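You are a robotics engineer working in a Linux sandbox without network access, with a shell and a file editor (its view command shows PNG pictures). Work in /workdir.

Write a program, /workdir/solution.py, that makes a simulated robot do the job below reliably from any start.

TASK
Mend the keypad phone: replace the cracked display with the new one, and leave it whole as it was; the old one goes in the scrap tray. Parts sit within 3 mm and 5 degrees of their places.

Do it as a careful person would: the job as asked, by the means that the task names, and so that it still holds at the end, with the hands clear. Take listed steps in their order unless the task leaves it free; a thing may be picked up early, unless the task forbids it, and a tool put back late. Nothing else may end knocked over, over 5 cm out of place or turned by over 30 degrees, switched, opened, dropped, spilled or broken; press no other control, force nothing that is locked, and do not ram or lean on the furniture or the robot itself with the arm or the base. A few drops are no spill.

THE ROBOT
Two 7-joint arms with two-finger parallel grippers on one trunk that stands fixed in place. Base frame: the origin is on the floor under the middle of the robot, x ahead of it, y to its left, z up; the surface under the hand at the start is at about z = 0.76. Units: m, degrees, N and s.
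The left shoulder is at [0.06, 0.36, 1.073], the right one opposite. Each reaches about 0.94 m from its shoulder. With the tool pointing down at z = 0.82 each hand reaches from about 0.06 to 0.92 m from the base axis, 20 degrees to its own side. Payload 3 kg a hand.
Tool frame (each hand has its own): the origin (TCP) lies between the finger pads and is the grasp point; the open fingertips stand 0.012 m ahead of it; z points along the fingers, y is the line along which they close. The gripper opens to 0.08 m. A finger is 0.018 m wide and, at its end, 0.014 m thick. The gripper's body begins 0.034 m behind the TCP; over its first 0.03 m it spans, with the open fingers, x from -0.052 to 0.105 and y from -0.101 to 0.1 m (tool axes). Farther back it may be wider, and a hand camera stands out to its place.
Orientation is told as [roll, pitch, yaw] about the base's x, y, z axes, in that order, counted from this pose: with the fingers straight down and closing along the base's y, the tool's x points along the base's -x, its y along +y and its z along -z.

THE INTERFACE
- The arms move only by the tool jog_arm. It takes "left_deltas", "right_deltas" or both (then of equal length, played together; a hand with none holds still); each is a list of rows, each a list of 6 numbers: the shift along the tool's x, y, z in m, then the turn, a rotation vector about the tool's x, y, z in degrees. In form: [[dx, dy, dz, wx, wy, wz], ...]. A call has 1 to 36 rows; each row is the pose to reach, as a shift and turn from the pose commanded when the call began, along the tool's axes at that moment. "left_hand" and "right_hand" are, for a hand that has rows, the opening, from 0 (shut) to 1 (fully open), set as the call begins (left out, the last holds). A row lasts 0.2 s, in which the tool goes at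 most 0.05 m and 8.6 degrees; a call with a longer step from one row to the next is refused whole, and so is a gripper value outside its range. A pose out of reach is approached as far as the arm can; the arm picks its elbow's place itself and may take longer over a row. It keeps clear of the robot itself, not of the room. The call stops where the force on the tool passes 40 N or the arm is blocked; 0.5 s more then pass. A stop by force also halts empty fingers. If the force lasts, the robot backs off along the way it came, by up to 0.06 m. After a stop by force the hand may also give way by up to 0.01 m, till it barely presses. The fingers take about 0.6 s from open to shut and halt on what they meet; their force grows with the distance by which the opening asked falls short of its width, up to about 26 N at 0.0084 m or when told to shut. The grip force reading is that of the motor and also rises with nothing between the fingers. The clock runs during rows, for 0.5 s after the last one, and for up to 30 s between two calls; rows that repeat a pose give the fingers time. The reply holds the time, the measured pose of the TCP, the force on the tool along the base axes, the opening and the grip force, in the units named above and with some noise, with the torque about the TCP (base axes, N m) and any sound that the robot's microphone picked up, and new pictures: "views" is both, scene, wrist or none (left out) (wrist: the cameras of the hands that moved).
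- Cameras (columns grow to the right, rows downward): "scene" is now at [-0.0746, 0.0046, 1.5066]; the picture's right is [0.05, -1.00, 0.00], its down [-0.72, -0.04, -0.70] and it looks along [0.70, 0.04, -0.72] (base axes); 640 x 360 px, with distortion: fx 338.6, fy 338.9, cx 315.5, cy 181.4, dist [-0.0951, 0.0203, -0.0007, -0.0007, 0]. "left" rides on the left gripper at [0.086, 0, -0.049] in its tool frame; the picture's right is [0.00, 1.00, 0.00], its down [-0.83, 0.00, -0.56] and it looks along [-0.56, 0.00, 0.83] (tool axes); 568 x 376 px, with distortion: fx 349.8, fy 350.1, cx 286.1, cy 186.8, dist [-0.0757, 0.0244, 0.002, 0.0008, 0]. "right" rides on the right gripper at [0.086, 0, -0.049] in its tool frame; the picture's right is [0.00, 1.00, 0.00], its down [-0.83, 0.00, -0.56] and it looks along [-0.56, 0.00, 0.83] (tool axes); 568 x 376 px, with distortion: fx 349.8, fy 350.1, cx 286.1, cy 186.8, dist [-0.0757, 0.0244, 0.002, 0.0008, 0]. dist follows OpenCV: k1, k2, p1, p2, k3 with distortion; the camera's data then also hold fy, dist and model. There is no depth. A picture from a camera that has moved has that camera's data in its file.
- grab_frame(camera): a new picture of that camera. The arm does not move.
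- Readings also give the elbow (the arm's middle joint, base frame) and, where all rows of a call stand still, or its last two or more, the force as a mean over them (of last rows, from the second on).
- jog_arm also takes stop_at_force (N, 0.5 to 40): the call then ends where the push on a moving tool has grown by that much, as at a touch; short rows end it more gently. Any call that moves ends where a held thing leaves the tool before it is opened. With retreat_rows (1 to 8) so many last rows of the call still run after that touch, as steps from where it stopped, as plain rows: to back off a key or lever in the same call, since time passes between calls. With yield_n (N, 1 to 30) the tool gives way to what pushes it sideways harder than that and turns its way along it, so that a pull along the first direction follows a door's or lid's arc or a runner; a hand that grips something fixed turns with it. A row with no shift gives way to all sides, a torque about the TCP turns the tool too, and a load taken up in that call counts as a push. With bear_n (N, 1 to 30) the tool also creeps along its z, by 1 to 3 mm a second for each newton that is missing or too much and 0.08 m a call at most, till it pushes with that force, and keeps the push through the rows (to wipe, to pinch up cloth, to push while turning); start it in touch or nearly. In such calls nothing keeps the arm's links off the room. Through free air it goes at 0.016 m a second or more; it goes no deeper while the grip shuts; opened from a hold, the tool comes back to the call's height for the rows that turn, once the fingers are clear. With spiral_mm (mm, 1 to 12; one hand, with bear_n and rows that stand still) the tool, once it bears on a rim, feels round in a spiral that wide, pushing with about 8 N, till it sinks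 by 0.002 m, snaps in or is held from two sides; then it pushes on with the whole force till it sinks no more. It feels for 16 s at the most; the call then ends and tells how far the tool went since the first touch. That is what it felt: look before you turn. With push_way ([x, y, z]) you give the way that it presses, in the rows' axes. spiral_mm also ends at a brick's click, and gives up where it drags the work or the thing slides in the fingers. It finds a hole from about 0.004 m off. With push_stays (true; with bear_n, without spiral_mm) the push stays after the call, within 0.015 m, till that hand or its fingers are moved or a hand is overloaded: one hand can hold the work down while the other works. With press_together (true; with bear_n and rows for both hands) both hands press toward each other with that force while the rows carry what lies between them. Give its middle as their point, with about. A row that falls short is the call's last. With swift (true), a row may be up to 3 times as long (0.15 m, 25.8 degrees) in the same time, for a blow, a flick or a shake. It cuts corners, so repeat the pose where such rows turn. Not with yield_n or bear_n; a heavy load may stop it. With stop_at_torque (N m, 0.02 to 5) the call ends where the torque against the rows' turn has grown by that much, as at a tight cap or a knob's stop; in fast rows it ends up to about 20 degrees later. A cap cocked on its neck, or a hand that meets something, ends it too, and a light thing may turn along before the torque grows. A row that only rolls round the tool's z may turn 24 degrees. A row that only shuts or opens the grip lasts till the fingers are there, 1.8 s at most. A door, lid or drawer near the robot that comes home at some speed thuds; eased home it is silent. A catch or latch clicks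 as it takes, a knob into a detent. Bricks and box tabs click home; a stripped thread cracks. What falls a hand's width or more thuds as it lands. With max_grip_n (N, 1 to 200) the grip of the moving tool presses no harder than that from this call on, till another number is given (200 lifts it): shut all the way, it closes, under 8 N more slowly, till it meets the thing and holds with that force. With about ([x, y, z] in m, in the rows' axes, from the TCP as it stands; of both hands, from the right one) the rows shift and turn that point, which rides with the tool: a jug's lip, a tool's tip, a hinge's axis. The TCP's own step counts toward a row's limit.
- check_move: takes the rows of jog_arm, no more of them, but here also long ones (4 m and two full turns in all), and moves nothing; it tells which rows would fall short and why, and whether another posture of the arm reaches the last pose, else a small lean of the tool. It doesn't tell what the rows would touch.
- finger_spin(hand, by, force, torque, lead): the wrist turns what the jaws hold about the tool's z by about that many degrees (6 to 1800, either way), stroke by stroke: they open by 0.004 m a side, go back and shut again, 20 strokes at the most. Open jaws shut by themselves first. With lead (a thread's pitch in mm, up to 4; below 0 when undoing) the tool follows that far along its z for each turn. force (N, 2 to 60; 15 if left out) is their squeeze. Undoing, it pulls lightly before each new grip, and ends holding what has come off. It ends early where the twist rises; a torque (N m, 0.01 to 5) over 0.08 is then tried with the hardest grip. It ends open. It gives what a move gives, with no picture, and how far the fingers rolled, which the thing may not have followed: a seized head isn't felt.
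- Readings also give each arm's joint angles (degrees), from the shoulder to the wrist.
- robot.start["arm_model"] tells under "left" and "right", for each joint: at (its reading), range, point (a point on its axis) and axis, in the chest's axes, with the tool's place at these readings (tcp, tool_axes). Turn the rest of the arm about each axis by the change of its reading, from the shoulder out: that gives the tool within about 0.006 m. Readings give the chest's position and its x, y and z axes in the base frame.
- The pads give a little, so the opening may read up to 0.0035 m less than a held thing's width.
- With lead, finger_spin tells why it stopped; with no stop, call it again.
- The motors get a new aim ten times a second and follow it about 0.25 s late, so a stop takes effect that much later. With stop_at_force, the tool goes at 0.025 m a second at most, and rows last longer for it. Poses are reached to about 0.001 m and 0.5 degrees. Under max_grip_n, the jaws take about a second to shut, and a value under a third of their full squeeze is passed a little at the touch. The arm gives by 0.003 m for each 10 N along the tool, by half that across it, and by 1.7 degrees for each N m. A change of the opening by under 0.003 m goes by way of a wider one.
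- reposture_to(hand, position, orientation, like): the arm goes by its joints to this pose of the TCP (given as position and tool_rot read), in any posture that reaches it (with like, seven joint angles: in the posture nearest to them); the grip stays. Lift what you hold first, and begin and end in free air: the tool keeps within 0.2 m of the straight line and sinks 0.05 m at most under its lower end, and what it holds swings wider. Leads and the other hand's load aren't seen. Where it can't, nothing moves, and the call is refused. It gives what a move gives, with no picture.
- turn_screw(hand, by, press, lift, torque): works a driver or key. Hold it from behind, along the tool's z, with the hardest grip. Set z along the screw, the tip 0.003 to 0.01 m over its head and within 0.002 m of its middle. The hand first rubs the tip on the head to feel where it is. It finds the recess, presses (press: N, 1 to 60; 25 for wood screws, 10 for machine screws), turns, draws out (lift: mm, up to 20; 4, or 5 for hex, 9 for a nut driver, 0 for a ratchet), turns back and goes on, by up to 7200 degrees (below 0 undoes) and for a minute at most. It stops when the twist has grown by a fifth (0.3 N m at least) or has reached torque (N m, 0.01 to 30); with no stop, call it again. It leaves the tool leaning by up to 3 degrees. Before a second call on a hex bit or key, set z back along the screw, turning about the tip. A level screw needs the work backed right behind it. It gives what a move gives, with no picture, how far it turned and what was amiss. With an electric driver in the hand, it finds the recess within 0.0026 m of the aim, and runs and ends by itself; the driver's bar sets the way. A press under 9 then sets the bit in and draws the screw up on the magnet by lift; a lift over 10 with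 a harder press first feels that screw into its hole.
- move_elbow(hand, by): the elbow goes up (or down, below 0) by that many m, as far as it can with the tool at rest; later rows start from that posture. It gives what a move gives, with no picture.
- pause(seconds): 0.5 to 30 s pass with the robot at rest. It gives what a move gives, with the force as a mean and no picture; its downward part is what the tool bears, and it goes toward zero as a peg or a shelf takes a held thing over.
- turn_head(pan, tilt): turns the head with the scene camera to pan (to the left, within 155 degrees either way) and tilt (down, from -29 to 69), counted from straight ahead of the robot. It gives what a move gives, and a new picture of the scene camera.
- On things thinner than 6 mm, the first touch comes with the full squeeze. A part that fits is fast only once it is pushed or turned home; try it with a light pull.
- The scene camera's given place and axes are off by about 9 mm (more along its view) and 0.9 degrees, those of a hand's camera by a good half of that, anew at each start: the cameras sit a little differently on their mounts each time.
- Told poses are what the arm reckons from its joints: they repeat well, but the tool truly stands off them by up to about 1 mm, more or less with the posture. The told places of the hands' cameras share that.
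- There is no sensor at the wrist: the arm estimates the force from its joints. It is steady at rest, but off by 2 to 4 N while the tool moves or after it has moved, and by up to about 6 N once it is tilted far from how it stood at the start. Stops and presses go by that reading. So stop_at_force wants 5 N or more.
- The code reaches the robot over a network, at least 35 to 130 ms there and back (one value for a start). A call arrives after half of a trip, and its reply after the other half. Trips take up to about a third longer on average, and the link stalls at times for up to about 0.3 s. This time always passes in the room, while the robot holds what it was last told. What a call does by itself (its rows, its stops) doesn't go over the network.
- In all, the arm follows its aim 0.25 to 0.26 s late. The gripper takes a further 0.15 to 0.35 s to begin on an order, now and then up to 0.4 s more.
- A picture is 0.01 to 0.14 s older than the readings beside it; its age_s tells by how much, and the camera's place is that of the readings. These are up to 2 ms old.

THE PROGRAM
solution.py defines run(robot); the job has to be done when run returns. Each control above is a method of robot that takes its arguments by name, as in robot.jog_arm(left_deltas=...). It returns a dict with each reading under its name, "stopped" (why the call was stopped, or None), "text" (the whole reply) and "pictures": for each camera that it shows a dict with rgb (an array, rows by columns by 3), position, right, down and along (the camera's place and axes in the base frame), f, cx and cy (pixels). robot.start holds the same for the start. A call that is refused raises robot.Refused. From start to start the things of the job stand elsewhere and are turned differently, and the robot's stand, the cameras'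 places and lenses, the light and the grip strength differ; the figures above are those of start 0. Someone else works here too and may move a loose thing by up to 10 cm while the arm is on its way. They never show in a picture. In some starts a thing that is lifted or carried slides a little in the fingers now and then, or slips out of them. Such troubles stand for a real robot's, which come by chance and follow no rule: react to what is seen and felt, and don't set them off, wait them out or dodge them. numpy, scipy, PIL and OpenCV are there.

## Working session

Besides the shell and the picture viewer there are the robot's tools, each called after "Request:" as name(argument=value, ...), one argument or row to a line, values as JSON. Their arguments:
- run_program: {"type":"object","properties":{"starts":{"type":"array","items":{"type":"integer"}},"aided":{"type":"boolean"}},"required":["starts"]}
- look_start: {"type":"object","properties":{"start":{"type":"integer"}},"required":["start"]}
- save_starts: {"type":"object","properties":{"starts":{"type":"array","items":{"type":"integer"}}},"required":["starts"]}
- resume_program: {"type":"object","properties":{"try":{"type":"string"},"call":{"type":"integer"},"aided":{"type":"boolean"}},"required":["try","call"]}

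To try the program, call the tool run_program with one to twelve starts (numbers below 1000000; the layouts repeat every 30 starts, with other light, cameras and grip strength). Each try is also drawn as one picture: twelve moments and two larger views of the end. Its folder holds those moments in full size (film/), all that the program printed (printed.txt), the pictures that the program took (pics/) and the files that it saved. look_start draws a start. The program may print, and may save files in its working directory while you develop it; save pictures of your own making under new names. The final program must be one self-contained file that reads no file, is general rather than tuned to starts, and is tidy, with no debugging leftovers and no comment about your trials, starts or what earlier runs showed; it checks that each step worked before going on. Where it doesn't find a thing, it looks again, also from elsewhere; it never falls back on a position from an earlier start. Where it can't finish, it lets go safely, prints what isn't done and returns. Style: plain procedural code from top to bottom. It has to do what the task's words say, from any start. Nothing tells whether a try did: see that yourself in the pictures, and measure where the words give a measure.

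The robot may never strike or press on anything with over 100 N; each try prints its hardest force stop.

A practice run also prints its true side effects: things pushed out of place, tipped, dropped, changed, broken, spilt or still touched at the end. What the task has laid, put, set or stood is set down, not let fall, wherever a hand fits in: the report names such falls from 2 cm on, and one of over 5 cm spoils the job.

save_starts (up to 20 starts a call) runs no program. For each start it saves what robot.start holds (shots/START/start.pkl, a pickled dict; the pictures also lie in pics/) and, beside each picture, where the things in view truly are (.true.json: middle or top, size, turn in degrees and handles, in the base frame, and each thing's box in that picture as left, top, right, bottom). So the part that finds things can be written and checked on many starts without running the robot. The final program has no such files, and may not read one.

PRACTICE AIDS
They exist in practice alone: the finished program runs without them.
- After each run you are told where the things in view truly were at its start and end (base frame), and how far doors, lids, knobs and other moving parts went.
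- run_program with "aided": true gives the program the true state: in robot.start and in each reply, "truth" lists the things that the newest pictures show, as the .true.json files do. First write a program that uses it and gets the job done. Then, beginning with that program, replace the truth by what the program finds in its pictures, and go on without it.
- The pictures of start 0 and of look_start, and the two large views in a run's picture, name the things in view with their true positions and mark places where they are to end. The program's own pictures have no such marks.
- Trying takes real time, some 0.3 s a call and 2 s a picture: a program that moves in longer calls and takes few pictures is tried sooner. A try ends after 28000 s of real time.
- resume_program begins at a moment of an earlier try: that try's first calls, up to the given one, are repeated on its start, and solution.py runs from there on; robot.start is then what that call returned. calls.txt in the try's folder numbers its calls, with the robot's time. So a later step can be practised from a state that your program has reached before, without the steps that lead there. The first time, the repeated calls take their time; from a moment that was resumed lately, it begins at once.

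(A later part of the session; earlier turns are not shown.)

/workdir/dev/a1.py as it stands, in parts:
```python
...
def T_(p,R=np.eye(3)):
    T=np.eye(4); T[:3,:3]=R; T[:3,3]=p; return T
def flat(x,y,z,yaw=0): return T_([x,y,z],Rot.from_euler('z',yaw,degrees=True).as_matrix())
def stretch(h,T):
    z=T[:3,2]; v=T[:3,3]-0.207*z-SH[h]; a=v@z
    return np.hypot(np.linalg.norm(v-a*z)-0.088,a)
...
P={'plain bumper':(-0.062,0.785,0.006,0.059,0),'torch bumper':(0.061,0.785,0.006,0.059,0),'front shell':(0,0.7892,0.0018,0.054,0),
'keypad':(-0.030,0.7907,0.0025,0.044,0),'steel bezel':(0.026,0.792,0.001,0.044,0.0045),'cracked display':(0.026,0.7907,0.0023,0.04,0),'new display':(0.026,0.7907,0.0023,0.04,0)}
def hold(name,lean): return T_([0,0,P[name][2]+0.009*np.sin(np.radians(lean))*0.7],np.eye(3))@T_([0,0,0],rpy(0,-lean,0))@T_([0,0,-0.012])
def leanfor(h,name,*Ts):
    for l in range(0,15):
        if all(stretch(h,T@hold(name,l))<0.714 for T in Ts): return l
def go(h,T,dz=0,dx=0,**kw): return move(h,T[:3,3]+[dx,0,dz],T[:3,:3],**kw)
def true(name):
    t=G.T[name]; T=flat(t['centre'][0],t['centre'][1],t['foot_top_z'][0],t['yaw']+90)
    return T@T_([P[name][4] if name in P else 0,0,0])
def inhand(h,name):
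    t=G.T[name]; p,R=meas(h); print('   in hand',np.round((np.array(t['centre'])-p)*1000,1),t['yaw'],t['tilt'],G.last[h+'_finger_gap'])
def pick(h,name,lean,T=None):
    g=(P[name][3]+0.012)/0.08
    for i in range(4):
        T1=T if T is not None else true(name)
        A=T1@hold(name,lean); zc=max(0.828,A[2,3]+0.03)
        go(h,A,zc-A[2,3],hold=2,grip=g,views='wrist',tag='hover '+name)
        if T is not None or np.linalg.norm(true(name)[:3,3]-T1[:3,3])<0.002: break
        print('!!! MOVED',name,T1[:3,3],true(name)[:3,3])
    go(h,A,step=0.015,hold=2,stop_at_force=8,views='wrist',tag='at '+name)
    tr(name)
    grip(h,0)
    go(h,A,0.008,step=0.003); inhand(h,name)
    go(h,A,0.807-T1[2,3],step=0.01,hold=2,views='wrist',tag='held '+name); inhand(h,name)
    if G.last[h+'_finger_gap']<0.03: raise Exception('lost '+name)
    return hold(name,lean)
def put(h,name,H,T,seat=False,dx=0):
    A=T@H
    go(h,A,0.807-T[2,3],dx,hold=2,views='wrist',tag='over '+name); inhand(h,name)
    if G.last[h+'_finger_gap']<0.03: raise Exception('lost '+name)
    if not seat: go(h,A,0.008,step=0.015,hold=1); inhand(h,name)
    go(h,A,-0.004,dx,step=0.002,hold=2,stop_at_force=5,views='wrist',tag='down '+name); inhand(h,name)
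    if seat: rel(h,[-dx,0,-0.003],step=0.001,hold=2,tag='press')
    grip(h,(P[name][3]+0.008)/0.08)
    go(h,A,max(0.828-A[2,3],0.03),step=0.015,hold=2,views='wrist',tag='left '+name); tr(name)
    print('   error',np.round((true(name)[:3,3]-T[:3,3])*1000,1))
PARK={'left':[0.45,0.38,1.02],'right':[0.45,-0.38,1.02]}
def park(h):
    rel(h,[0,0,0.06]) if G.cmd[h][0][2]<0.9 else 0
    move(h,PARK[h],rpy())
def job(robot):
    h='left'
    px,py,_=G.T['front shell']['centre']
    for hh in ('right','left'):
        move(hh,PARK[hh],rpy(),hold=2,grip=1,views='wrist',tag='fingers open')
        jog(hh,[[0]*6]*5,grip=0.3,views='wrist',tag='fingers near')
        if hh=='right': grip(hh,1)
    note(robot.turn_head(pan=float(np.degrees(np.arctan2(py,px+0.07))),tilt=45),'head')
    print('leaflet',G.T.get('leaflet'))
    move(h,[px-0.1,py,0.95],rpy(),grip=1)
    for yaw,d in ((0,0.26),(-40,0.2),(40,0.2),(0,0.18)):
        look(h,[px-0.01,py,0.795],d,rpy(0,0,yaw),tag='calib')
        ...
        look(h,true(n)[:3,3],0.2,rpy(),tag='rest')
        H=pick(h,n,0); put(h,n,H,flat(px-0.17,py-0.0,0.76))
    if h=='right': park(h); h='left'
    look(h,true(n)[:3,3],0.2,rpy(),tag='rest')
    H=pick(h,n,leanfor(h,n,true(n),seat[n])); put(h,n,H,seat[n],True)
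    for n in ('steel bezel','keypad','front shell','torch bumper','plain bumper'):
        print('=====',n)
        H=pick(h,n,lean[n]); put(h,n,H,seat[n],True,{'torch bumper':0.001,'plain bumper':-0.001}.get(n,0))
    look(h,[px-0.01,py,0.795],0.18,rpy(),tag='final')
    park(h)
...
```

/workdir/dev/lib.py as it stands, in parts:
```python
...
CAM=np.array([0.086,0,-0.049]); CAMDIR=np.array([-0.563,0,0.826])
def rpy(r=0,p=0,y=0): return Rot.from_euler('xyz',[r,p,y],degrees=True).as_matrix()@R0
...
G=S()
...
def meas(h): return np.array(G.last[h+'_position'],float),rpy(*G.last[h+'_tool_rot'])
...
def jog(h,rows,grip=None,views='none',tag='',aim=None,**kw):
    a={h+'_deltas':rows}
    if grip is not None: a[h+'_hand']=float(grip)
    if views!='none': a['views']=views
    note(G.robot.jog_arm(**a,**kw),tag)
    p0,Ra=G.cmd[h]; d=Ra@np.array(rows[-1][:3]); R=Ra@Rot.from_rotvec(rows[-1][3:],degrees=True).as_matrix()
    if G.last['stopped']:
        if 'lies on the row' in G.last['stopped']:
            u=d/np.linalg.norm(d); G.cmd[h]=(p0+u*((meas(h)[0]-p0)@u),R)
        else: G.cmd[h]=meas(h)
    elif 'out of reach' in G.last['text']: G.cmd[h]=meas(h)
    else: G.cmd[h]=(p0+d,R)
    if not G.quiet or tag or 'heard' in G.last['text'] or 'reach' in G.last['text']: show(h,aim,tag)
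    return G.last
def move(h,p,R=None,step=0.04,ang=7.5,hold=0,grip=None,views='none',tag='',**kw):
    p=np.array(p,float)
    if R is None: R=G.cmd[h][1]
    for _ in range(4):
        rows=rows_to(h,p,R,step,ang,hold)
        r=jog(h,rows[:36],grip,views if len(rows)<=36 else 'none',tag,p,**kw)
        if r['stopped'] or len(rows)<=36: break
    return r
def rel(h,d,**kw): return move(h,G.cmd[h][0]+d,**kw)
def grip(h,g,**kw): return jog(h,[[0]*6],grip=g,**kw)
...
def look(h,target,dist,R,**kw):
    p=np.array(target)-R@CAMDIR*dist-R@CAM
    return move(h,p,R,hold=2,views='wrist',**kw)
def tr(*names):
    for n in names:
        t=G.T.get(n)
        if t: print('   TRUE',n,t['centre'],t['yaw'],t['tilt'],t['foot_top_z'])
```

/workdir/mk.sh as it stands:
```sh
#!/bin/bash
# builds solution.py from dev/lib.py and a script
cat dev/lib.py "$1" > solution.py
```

View /workdir/m2.png

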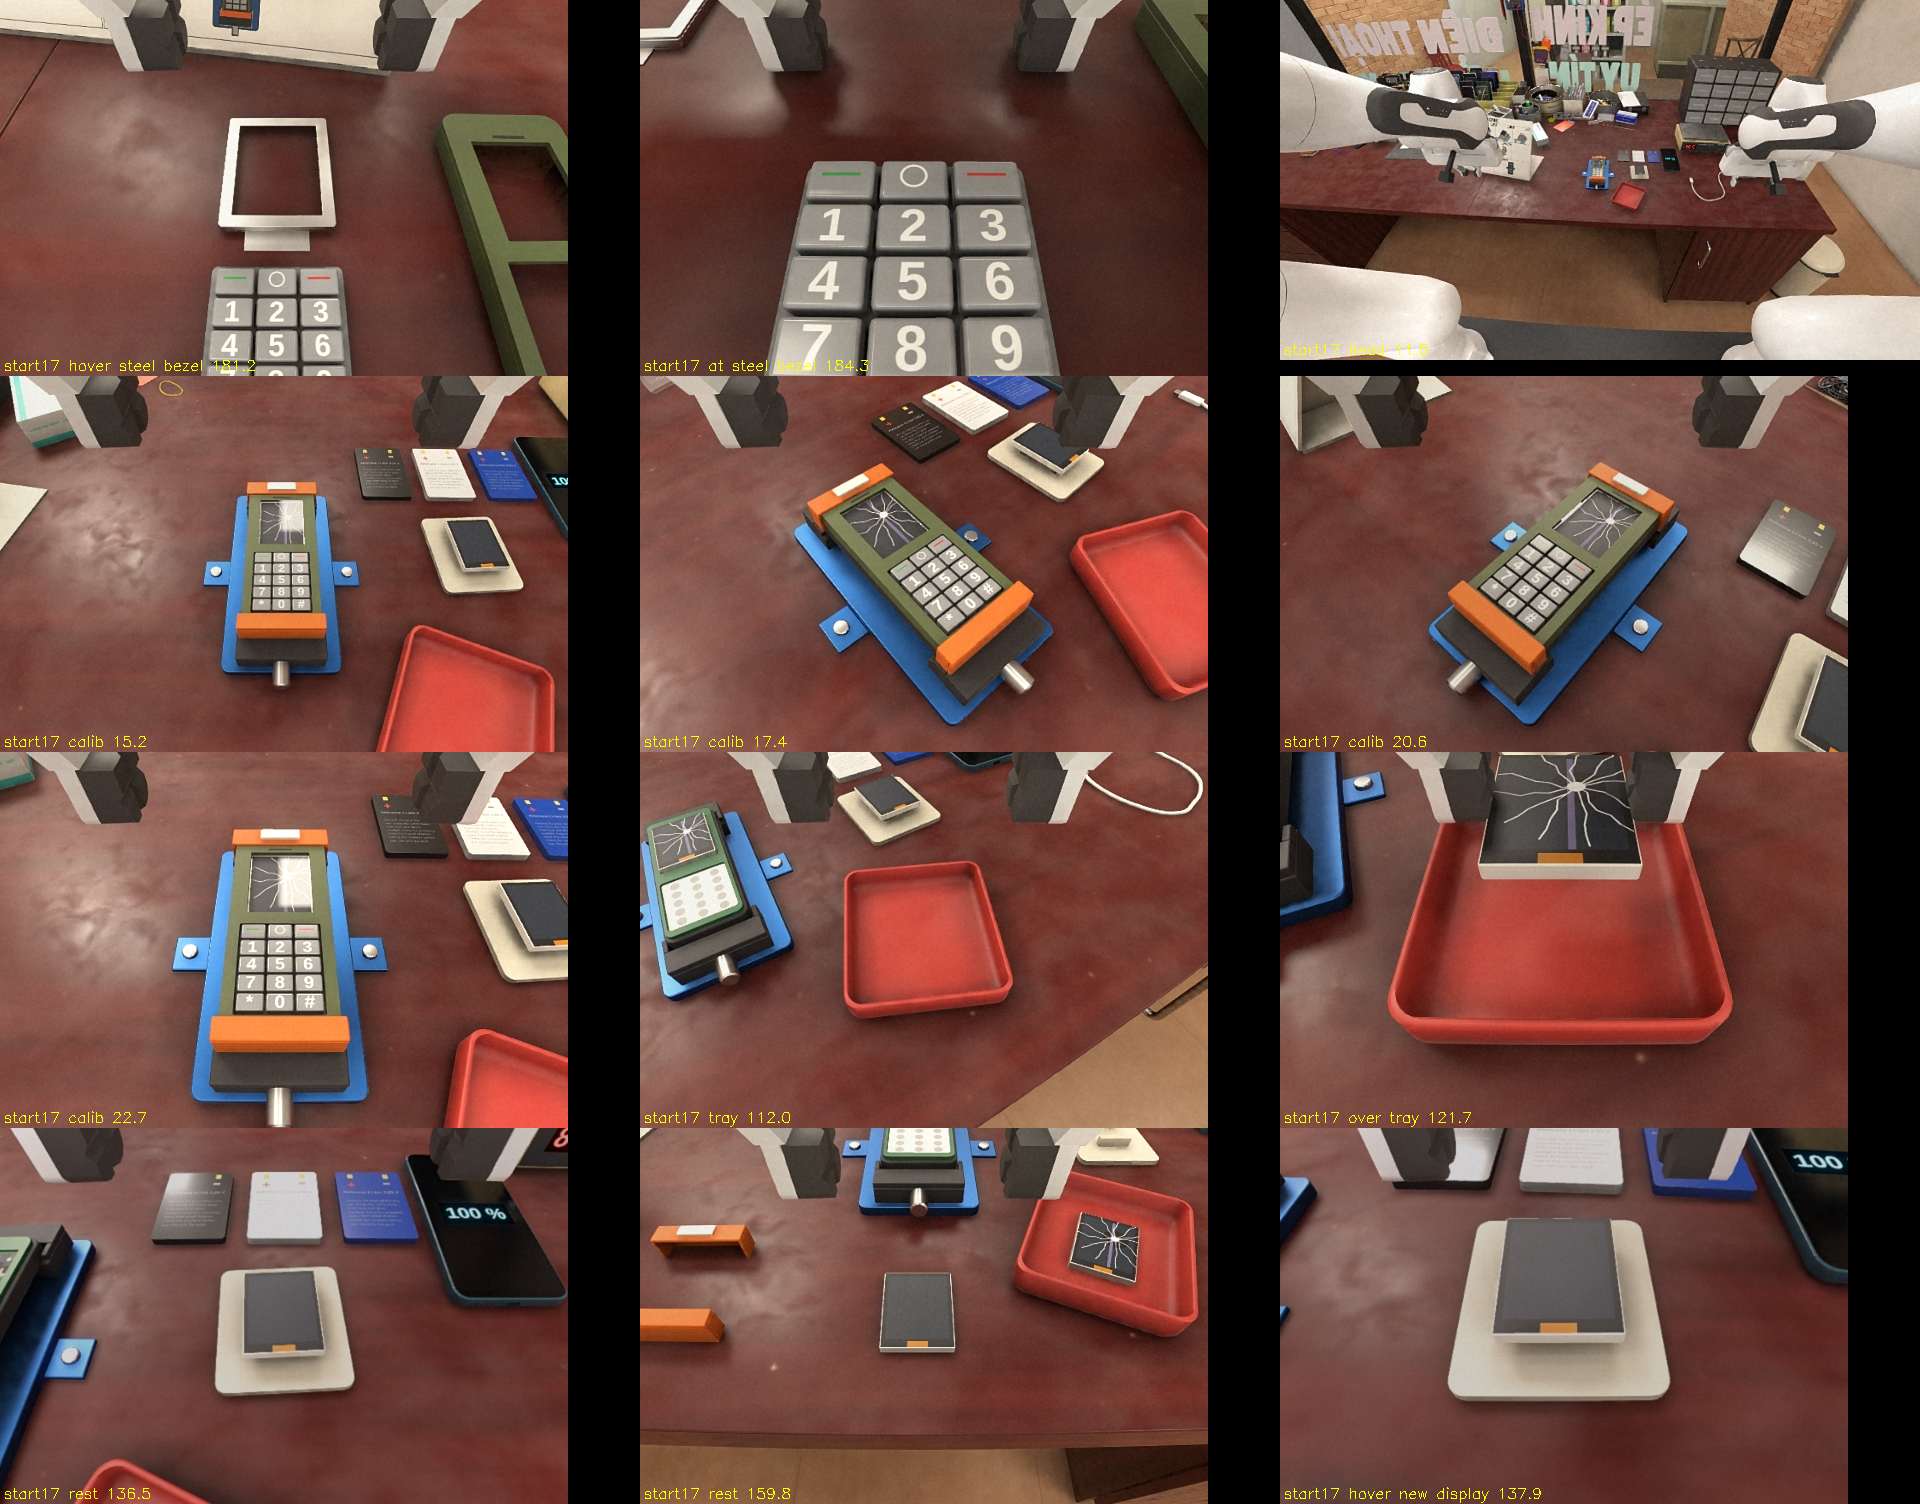

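```bash
cd /workdir; python3 - <<'E'
s=open('dev/lib.py').read()
s=s.replace("""    else: G.cmd[h]=(p0+d,R)
""","""    else:
        G.cmd[h]=(p0+d,R)
        if len(rows)>2 and rows[-1]==rows[-2] and not kw.get('free')==False and abs(G.last[h+'_wrist_force'][2])<3.5:
            pm,Rm=meas(h); G.cmd[h]=(p0+d+0.5*(pm-p0-d),Rot.from_rotvec(0.5*Rot.from_matrix(Rm@R.T).as_rotvec()).as_matrix()@R)
""")
open('dev/lib.py','w').write(s)
s=open('dev/a1.py').read()
a=s.index('def go('); b=s.index('PARK=')
s=s[:a]+'''def go(h,T,dz=0,dx=0,**kw):
    p=T[:3,3]+[dx,0,dz]; q=G.cmd[h][0]
    if h=='left' and np.hypot(*(p-q)[:2])>0.03 and max(p[1],q[1])>G.py+0.02 and max(p[0],q[0])>G.px-0.12:
        z=max(p[2],q[2])
        if q[0]>G.px-0.12: move(h,[G.px-0.13,q[1],z],T[:3,:3])
        if p[0]>G.px-0.12: move(h,[G.px-0.13,p[1],z],T[:3,:3])
    return move(h,p,T[:3,:3],**kw)
def true(name):
    t=G.T[name]; T=flat(t['centre'][0],t['centre'][1],t['foot_top_z'][0],t['yaw']+90)
    return T@T_([P[name][4] if name in P else 0,0,0])
class Lost(Exception): pass
def inhand(h,name):
    t=G.T[name]; p,R=meas(h); d=(np.array(t['centre'])-p)*1000
    print('   in hand',np.round(d,1),t['yaw'],t['tilt'],G.last[h+'_finger_gap'])
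    if G.ref is None: G.ref=(d,t['tilt'])
    elif np.abs(d-G.ref[0]).max()>1.9 or abs(t['tilt']-G.ref[1])>2: print('!!! SLID',name,G.last['time_s'],np.round(d-G.ref[0],1),t['tilt'],G.last[h+'_finger_gap']); G.ref=(d,t['tilt'])
    if G.last[h+'_finger_gap']<0.03: print('!!! LOST',name,G.last['time_s'],t); raise Lost()
def pick(h,name,lean,T=None):
    g=(P[name][3]+0.012)/0.08
    for i in range(4):
        T1=T if T is not None else true(name)
        A=T1@hold(name,lean); zc=max(0.828,A[2,3]+0.03)
        go(h,A,zc-A[2,3],hold=2,grip=g,views='wrist',tag='hover '+name)
        if T is None and np.linalg.norm(true(name)[:3,3]-T1[:3,3])>0.002:
            print('!!! MOVED',name,T1[:3,3],true(name)[:3,3],G.T[name]['yaw'],G.T[name]['tilt']); continue
        go(h,A,step=0.015,hold=2,stop_at_force=8,views='wrist',tag='at '+name)
        if np.linalg.norm(true(name)[:3,3]-T1[:3,3])>0.004:
            print('!!! MOVED late',name,T1[:3,3],true(name)[:3,3],G.T[name]['yaw'],G.T[name]['tilt']); T=None
            go(h,A,0.06,hold=2,views='wrist',tag='search '+name)
            go(h,A,0.14,-0.04,hold=2,views='wrist',tag='search '+name); continue
        break
    tr(name)
    grip(h,0); G.ref=None
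    go(h,A,0.008,step=0.003); inhand(h,name)
    go(h,A,0.807-T1[2,3],step=0.01,hold=2,views='wrist',tag='held '+name); inhand(h,name)
    return hold(name,lean)
def put(h,name,H,T,seat=False,dx=0):
    A=T@H
    go(h,A,0.807-T[2,3],dx,hold=2,views='wrist',tag='over '+name); inhand(h,name)
    if seat:
        e=true(name)[:2,3]-meas(h)[0][:2]+(A[:2,3]-T[:2,3])
        if np.abs(e).max()>0.0012: A[:2,3]-=e
    if not seat: go(h,A,0.008,step=0.015,hold=1); inhand(h,name)
    go(h,A,-0.004,dx,step=0.002,hold=2,stop_at_force=5,views='wrist',tag='down '+name); inhand(h,name)
    if seat: rel(h,[-dx,0,-0.003],step=0.001,hold=2,tag='press')
    grip(h,(P[name][3]+0.008)/0.08)
    go(h,A,max(0.828-A[2,3],0.03),step=0.015,hold=2,views='wrist',tag='left '+name); tr(name)
    print('   error',name,np.round((true(name)[:3,3]-T[:3,3])*1000,1))
def carry(h,n,lean,T0,T,seat=False,dx=0):
    for i in range(3):
        try:
            H=pick(h,n,lean,T0); put(h,n,H,T() if callable(T) else T,seat,dx); return
        except Lost:
            grip(h,1); rel(h,[-0.03,0,0.09],hold=2,views='both',tag='lost '+n); print('!!! lies',G.T[n]); T0=None
            if G.T[n]['tilt']>8: raise
'''+s[b:]
a=s.index("    spots=")
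b=s.index("    look(h,[px-0.01,py,0.795],0.18,rpy(),tag='final')")
s=s[:a]+'''    spots={'plain bumper':(-0.195,0.14),'torch bumper':(-0.14,0.14),'front shell':(-0.155,0.235),'keypad':(-0.17,0.325),'steel bezel':(-0.17,0.41)}
    seat={n:flat(px+v[0],py,v[1]) for n,v in P.items()}
    lean={n:leanfor(h,n,seat[n]) for n in P}; print(lean)
    for n,(ox,oy) in spots.items():
        print('=====',n)
        carry(h,n,lean[n],seat[n],flat(px+ox,py+oy,0.76))
    n='cracked display'; print('=====',n)
    def traypose():
        t=G.T['scrap tray']; return flat(t['centre'][0],t['centre'][1],0.764,(t['yaw']+90+55)%90-55)
    def lookat(h,c,d,R,tag):
        go(h,T_(np.array(c)-R@CAMDIR*d-R@CAM,R),hold=2,views='wrist',tag=tag)
    def looktray(h):
        for i in range(3):
            T=traypose()
            lookat(h,T[:3,3],0.24,rpy(0,0,-30 if h=='left' else 20),'tray')
            if np.linalg.norm(traypose()[:3,3]-T[:3,3])<0.003: break
            print('!!! MOVED tray',T[:3,3],traypose()[:3,3])
        return traypose()
    T=looktray(h)
    mid=flat(px-0.17,py,0.76)
    if stretch(h,T@hold(n,lean[n]))>0.714:
        print('relay')
        carry(h,n,lean[n],seat[n],mid); park(h); h='right'
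        T=looktray(h); carry(h,n,leanfor(h,n,true(n)),None,T)
    else: carry(h,n,lean[n],seat[n],T)
    if np.linalg.norm(traypose()[:3,3]-T[:3,3])>0.003: print('!!! MOVED tray late',T[:3,3],traypose()[:3,3])
    n='new display'; print('=====',n)
    if leanfor('left',n,true(n)) is None or leanfor('left',n,true(n))>6:
        print('relay')
        if h=='left': park(h); h='right'
        lookat(h,true(n)[:3,3],0.2,rpy(),'rest')
        carry(h,n,0,None,mid)
    if h=='right': park(h); h='left'
    lookat(h,true(n)[:3,3],0.2,rpy(),'rest')
    carry(h,n,leanfor(h,n,true(n),seat[n]),None,seat[n],True)
    for n in ('steel bezel','keypad','front shell','plain bumper','torch bumper'):
        print('=====',n)
        carry(h,n,lean[n],None,seat[n],True,{'torch bumper':0.001,'plain bumper':-0.001}.get(n,0))
'''+s[b:]
s=s.replace("    px,py,_=G.T['front shell']['centre']\n","    px,py,_=G.T['front shell']['centre']; G.px,G.py=px,py\n")
s=s.replace("""    move(h,PARK[h],rpy())""","""    go(h,T_(PARK[h],rpy()))""")
open('dev/a1.py','w').write(s)
E
./mk.sh dev/a1.py; cat > sumr.sh <<'E'
#!/bin/bash
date
for d in runs/$1_*; do echo "== $d"; grep -E "${2:-!!!|relay|reach|leaflet|Exception}" $d/printed.txt | cut -c1-${3:-220}; done
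E
chmod +x sumr.sh
```

```text
(no output)
```

Request:
run_program(
  starts=[4,5,6,7,8,9,10,11,12,13],
  aided=true,
)

```text
start 4: the program ran to its end; ended at 122 s after 69 calls; force stops 0; side effects: none; picture: runs/011_start4/film.png
truly, at the start (base frame, m): new display middle [0.724, 0.112, 0.776], turned -88.0 degrees; steel bezel middle [0.812, 0.195, 0.794], turned -90.0 degrees; keypad middle [0.76, 0.195, 0.796], turned -90.0 degrees; phone chassis middle [0.79, 0.195, 0.786], turned -90.0 degrees; front shell middle [0.79, 0.195, 0.794], turned -90.0 degrees; torch bumper middle [0.851, 0.195, 0.795], turned -90.0 degrees; plain bumper middle [0.728, 0.195, 0.794], turned -90.0 degrees; cracked display middle [0.816, 0.195, 0.793], turned -90.0 degrees; scrap top [0.712, -0.074, 0.764], turned -93.0 degrees; scrap tray middle [0.712, -0.074, 0.77], turned -93.0 degrees; charging plug middle [0.773, -0.18, 0.763], turned -90.0 degrees; charging cable middle [0.741, -0.263, 0.763]; display rest middle [0.724, 0.112, 0.766], turned -88.0 degrees; phone with a flat battery middle [0.9, -0.11, 0.764], turned 90.0 degrees; leaflet middle [0.833, 0.509, 0.862], turned -76.0 degrees
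truly, at the end (base frame, m): new display middle [0.724, 0.112, 0.776], turned -88.0 degrees; steel bezel middle [0.687, 0.196, 0.776], turned -90.0 degrees; keypad middle [0.619, 0.52, 0.765], turned -90.0 degrees; phone chassis middle [0.79, 0.195, 0.786], turned -90.0 degrees; front shell middle [0.634, 0.43, 0.765], turned -90.0 degrees; torch bumper middle [0.649, 0.335, 0.77], turned -90.0 degrees; plain bumper middle [0.595, 0.335, 0.768], turned -90.0 degrees; cracked display middle [0.816, 0.195, 0.793], turned -90.0 degrees; scrap top [0.712, -0.074, 0.764], turned -93.0 degrees; leaflet middle [0.833, 0.509, 0.862], turned -76.0 degrees; charging cable middle [0.741, -0.263, 0.763]
ap 0.056 0.0  
   TRUE keypad [0.76, 0.195, 0.796] -90.0 0 [0.791, 0.801]
   in hand [-1.1  0.2 -8.7] -90.0 0 0.0427
held keypad t92.5 [0.76   0.195  0.8215] at [0.7601, 0.1949, 0.8214] [0.0, -0.1, 0.0] F [-0.3, 0.8, 0.4] gap 0.0427 43.4  
   in hand [-1.1  0.1 -9.4] -90.0 0 0.0427
over keypad t96.5 [0.62   0.52   0.8215] at [0.6193, 0.5201, 0.8213] [0.0, 0.0, 0.0] F [0.4, -0.4, 0.9] gap 0.0427 42.8  
   in hand [-0.3 -0.1 -9.3] -90.0 0 0.0427
   in hand [ -1.1  -0.2 -10. ] -90.0 0 0.0427
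down keypad t100.0 [0.62   0.52   0.7705] at [0.62, 0.5201, 0.7744] [0.0, 0.0, 0.0] F [1.4, -0.5, 1.4] gap 0.0427 43.4 TOUCH 
   in hand [-1.  -0.1 -9.4] -90.0 0 0.0427
left keypad t103.1 [0.62  0.52  0.828] at [0.6197, 0.5204, 0.8282] [0.0, 0.0, 0.0] F [0.5, -0.2, 0.7] gap 0.0517 0.1  
   TRUE keypad [0.619, 0.52, 0.765] -90.0 0 [0.76, 0.77]
   error keypad [-1.  0.  0.]
===== steel bezel
hover steel bezel t107.3 [0.816 0.195 0.835] at [0.8161, 0.1952, 0.8346] [0.0, -0.1, 0.0] F [0.4, 1.7, -0.4] gap 0.0557 0.0  
at steel bezel t109.6 [0.816 0.195 0.805] at [0.8158, 0.1948, 0.805] [0.0, 0.0, 0.0] F [1.0, 0.2, 1.1] gap 0.0557 0.0  
   TRUE steel bezel [0.812, 0.195, 0.794] -90.0 0 [0.792, 0.797]
   in hand [ -3.8   0.1 -10.6] -90.0 0 0.0426
held steel bezel t113.8 [0.816 0.195 0.82 ] at [0.8158, 0.1951, 0.8203] [0.0, 0.0, 0.0] F [1.0, 0.2, 0.1] gap 0.0426 43.5  
   in hand [ -4.8  -0.1 -10.3] -90.0 0 0.0426
over steel bezel t118.6 [0.62  0.605 0.82 ] at [0.6205, 0.6048, 0.8195] [0.0, -0.1, -0.1] F [1.8, -0.6, 0.3] gap 0.0 33.5  
   in hand [  66.5 -408.8  -43.5] -90.0 27 0.0
!!! SLID steel bezel 118.6 [  70.3 -408.9  -32.9] 27 0.0
!!! LOST steel bezel 118.6 {'name': 'steel bezel', 'centre': [0.687, 0.196, 0.776], 'size': [0.044, 0.064, 0.004], 'yaw': -90.0, 'tilt': 27, 'foot_top_z': [0.76, 0.793]}
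lost steel bezel t121.8 [0.5903 0.6049 0.9098] at [0.5907, 0.6045, 0.9102] [0.1, 0.1, -0.1] F [0.2, -1.4, 0.6] gap 0.08 0.0  
!!! lies {'name': 'steel bezel', 'centre': [0.687, 0.196, 0.776], 'size': [0.044, 0.064, 0.004], 'yaw': -90.0, 'tilt': 27, 'foot_top_z': [0.76, 0.793]}
!!! FAIL h,A,0.807-T[2,3],dx,hold=2,views='wrist',tag='over '+name); inhand(h,name)
                                                                   ~~~~~~^^^^^^^^
  File "solution.py", line 93, in inhand
    if G.last[h+'_finger_gap']<0.03: print('!!! LOST',name,G.last['time_s'],t); raise Lost()
                                                                                ^^^^^^^^^^^^
<run_path>.Lost

start 5: the program ran to its end; ended at 318 s after 172 calls; force stops 0; side effects: none; picture: runs/011_start5/film.png
truly, at the start (base frame, m): new display middle [0.658, -0.004, 0.776], turned -128.0 degrees; steel bezel middle [0.762, 0.095, 0.794], turned -90.0 degrees; keypad middle [0.71, 0.095, 0.796], turned -90.0 degrees; phone chassis middle [0.74, 0.095, 0.786], turned -90.0 degrees; front shell middle [0.74, 0.095, 0.794], turned -90.0 degrees; torch bumper middle [0.801, 0.095, 0.795], turned -90.0 degrees; plain bumper middle [0.678, 0.095, 0.794], turned -90.0 degrees; cracked display middle [0.766, 0.095, 0.793], turned -90.0 degrees; scrap top [0.599, -0.141, 0.764], turned -79.0 degrees; scrap tray middle [0.599, -0.141, 0.77], turned -79.0 degrees; charging plug middle [0.723, -0.28, 0.763], turned -90.0 degrees; charging cable middle [0.691, -0.363, 0.763]; display rest middle [0.658, -0.004, 0.766], turned -128.0 degrees; phone with a flat battery middle [0.85, -0.21, 0.764], turned 90.0 degrees; spare battery middle [0.865, -0.14, 0.763], turned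 -90.0 degrees; bench charger middle [0.79, -0.51, 0.777], turned -90.0 degrees
truly, at the end (base frame, m): new display middle [0.765, 0.094, 0.793], turned -90.0 degrees; steel bezel middle [0.761, 0.094, 0.794], turned -91.0 degrees; keypad middle [0.71, 0.095, 0.796], turned -90.0 degrees; front shell middle [0.74, 0.095, 0.794], turned -90.0 degrees; torch bumper middle [0.803, 0.095, 0.795], turned -90.0 degrees; plain bumper middle [0.678, 0.095, 0.795], turned -89.0 degrees; cracked display middle [0.599, -0.141, 0.766], turned -79.0 degrees; scrap top [0.599, -0.141, 0.764], turned -79.0 degrees; charging cable middle [0.691, -0.363, 0.763]; scrap tray middle [0.599, -0.141, 0.77], turned -79.0 degrees; charging plug middle [0.723, -0.28, 0.763], turned -90.0 degrees; leaflet middle [0.787, 0.505, 0.862], turned -90.0 degrees; bench charger middle [0.79, -0.51, 0.777], turned -90.0 degrees
-0.1, 0.0, 0.0] F [-1.3, -1.1, -1.0] gap 0.0711 0.1  
at plain bumper t274.4 [0.545 0.235 0.778] at [0.5454, 0.2347, 0.7775] [-0.1, 0.0, 0.0] F [-0.6, 0.5, -0.6] gap 0.0711 0.0  
   TRUE plain bumper [0.545, 0.235, 0.768] -90.0 0 [0.76, 0.777]
   in hand [-0.3  0.6 -8.4] -90.0 1 0.0583
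held plain bumper t279.1 [0.545 0.235 0.825] at [0.5449, 0.2345, 0.8253] [-0.1, 0.0, 0.0] F [-0.7, -1.8, -0.7] gap 0.0583 43.9  
   in hand [-0.9  0.5 -8.3] -90.0 1 0.0583
over plain bumper t282.1 [0.677 0.095 0.825] at [0.6768, 0.0953, 0.8247] [-0.1, 0.0, 0.0] F [-1.0, 0.2, -0.6] gap 0.0583 44.1  
   in hand [-0.8 -0.3 -7.7] -90.0 1 0.0583
down plain bumper t284.2 [0.677 0.095 0.799] at [0.6775, 0.0952, 0.8163] [-0.1, 0.0, 0.0] F [1.9, -0.2, -0.5] gap 0.0583 43.4 TOUCH 
   in hand [-0.5 -0.2 -8.3] -90.0 1 0.0583
press t286.0 [0.6779 0.0951 0.8133] at [0.6783, 0.0951, 0.8128] [-0.1, 0.0, 0.0] F [1.8, 0.1, -0.9] gap 0.0585 43.7  
left plain bumper t288.6 [0.678 0.095 0.833] at [0.6781, 0.0949, 0.8329] [-0.1, 0.0, 0.0] F [1.7, 0.7, -0.6] gap 0.0674 0.1  
   TRUE plain bumper [0.678, 0.095, 0.795] -89.0 0 [0.786, 0.803]
   error plain bumper [0. 0. 1.]
===== torch bumper
hover torch bumper t291.5 [0.599 0.235 0.828] at [0.5986, 0.2351, 0.8283] [0.2, 0.0, 0.0] F [-0.7, 0.7, 0.8] gap 0.0714 0.0  
at torch bumper t294.5 [0.599 0.235 0.778] at [0.5989, 0.2351, 0.7785] [0.2, 0.0, 0.0] F [1.1, 0.9, -1.2] gap 0.0714 0.0  
   TRUE torch bumper [0.599, 0.235, 0.77] -90.0 0 [0.76, 0.779]
   in hand [ 1.1 -0.1 -8.2] -90.0 0 0.0583
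held torch bumper t299.2 [0.599 0.235 0.825] at [0.599, 0.235, 0.8256] [0.2, 0.0, 0.0] F [0.0, -2.8, 0.0] gap 0.0583 43.8  
   in hand [ 0.   0.  -8.6] -90.0 0 0.0583
over torch bumper t302.7 [0.802 0.095 0.825] at [0.8016, 0.095, 0.8253] [-0.1, 0.0, 0.2] F [-0.6, -0.3, -0.7] gap 0.0583 44.3  
   in hand [ 0.4  0.  -8.3] -90.0 1 0.0583
down torch bumper t306.3 [0.802 0.095 0.799] at [0.8031, 0.0948, 0.8032] [-0.1, 0.1, 0.2] F [-0.1, 0.5, 0.1] gap 0.0583 43.1 TOUCH 
   in hand [ 0.9  0.2 -8.2] -90.0 1 0.0583
press t308.1 [0.801  0.095  0.8002] at [0.8031, 0.0948, 0.8031] [0.0, -0.1, 0.1] F [2.0, 0.0, 4.5] gap 0.0583 43.7  
left torch bumper t311.7 [0.801 0.095 0.833] at [0.8018, 0.0947, 0.8323] [0.1, -0.1, 0.1] F [1.1, -1.1, -1.8] gap 0.0674 0.0  
   TRUE torch bumper [0.803, 0.095, 0.795] -90.0 5 [0.784, 0.805]
   error torch bumper [ 2.  0. -1.]
final t313.3 [0.7147 0.095  0.8947] at [0.7145, 0.0953, 0.8948] [-0.1, 0.1, 0.2] F [0.0, 0.3, -1.0] gap 0.0674 0.1

start 6: the program ran to its end; ended at 317 s after 173 calls; force stops 1, the hardest at 40 N; side effects: none; picture: runs/011_start6/film.png
truly, at the start (base frame, m): new display middle [0.666, -0.082, 0.776], turned -84.0 degrees; steel bezel middle [0.712, 0.045, 0.794], turned -90.0 degrees; keypad middle [0.66, 0.045, 0.796], turned -90.0 degrees; phone chassis middle [0.69, 0.045, 0.786], turned -90.0 degrees; front shell middle [0.69, 0.045, 0.794], turned -90.0 degrees; torch bumper middle [0.751, 0.045, 0.795], turned -90.0 degrees; plain bumper middle [0.628, 0.045, 0.794], turned -90.0 degrees; cracked display middle [0.716, 0.045, 0.793], turned -90.0 degrees; scrap top [0.639, -0.195, 0.764], turned -94.0 degrees; scrap tray middle [0.639, -0.195, 0.77], turned -94.0 degrees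; charging plug middle [0.673, -0.33, 0.763], turned -90.0 degrees; charging cable middle [0.641, -0.413, 0.763]; display rest middle [0.666, -0.082, 0.766], turned -84.0 degrees; phone with a flat battery middle [0.8, -0.26, 0.764], turned 90.0 degrees; spare battery middle [0.815, -0.19, 0.763], turned -90.0 degrees; leaflet middle [0.732, 0.445, 0.862], turned -81.0 degrees
truly, at the end (base frame, m): new display middle [0.716, 0.045, 0.793], turned -90.0 degrees; steel bezel middle [0.712, 0.045, 0.794], turned -90.0 degrees; keypad middle [0.66, 0.045, 0.796], turned -90.0 degrees; phone chassis middle [0.69, 0.045, 0.786], turned -90.0 degrees; front shell middle [0.69, 0.045, 0.794], turned -90.0 degrees; torch bumper middle [0.568, 0.047, 0.767], turned -78.0 degrees; plain bumper middle [0.597, 0.036, 0.786], turned -90.0 degrees; cracked display middle [0.639, -0.195, 0.766], turned -94.0 degrees; scrap top [0.639, -0.195, 0.764], turned -94.0 degrees; charging cable middle [0.641, -0.413, 0.763]; charging plug middle [0.673, -0.33, 0.763], turned -90.0 degrees; leaflet middle [0.732, 0.445, 0.862], turned -81.0 degrees; scrap tray middle [0.639, -0.195, 0.77], turned -94.0 degrees; bench charger middle [0.74, -0.56, 0.777], turned -90.0 degrees; display rest middle [0.666, -0.082, 0.766], turned -84.0 degrees; phone with a flat battery middle [0.8, -0.26, 0.764], turned 90.0 degrees
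bumper t282.9 [0.627 0.045 0.825] at [0.628, 0.0454, 0.8251] [0.1, 0.0, -0.1] F [-0.1, 0.2, 0.1] gap 0.0584 41.2  
   in hand [-1.   0.6 -9.1] -90.0 1 0.0584
down plain bumper t284.9 [0.627 0.045 0.799] at [0.6276, 0.045, 0.8169] [0.0, 0.0, -0.1] F [-0.5, -0.8, 2.0] gap 0.0584 41.3 TOUCH 
   in hand [-0.6  0.  -8.9] -90.0 1 0.0584
press t286.7 [0.6283 0.0451 0.8139] at [0.6285, 0.0446, 0.8164] [-0.2, 0.0, -0.2] F [-2.7, -1.1, 6.7] gap 0.0584 41.3  
left plain bumper t289.8 [0.628 0.045 0.833] at [0.6284, 0.0453, 0.8328] [0.3, 0.0, 0.3] F [-0.3, -0.6, 0.2] gap 0.0674 0.1  
   TRUE plain bumper [0.628, 0.047, 0.803] -90.0 12 [0.789, 0.818]
   error plain bumper [0. 2. 4.]
===== torch bumper
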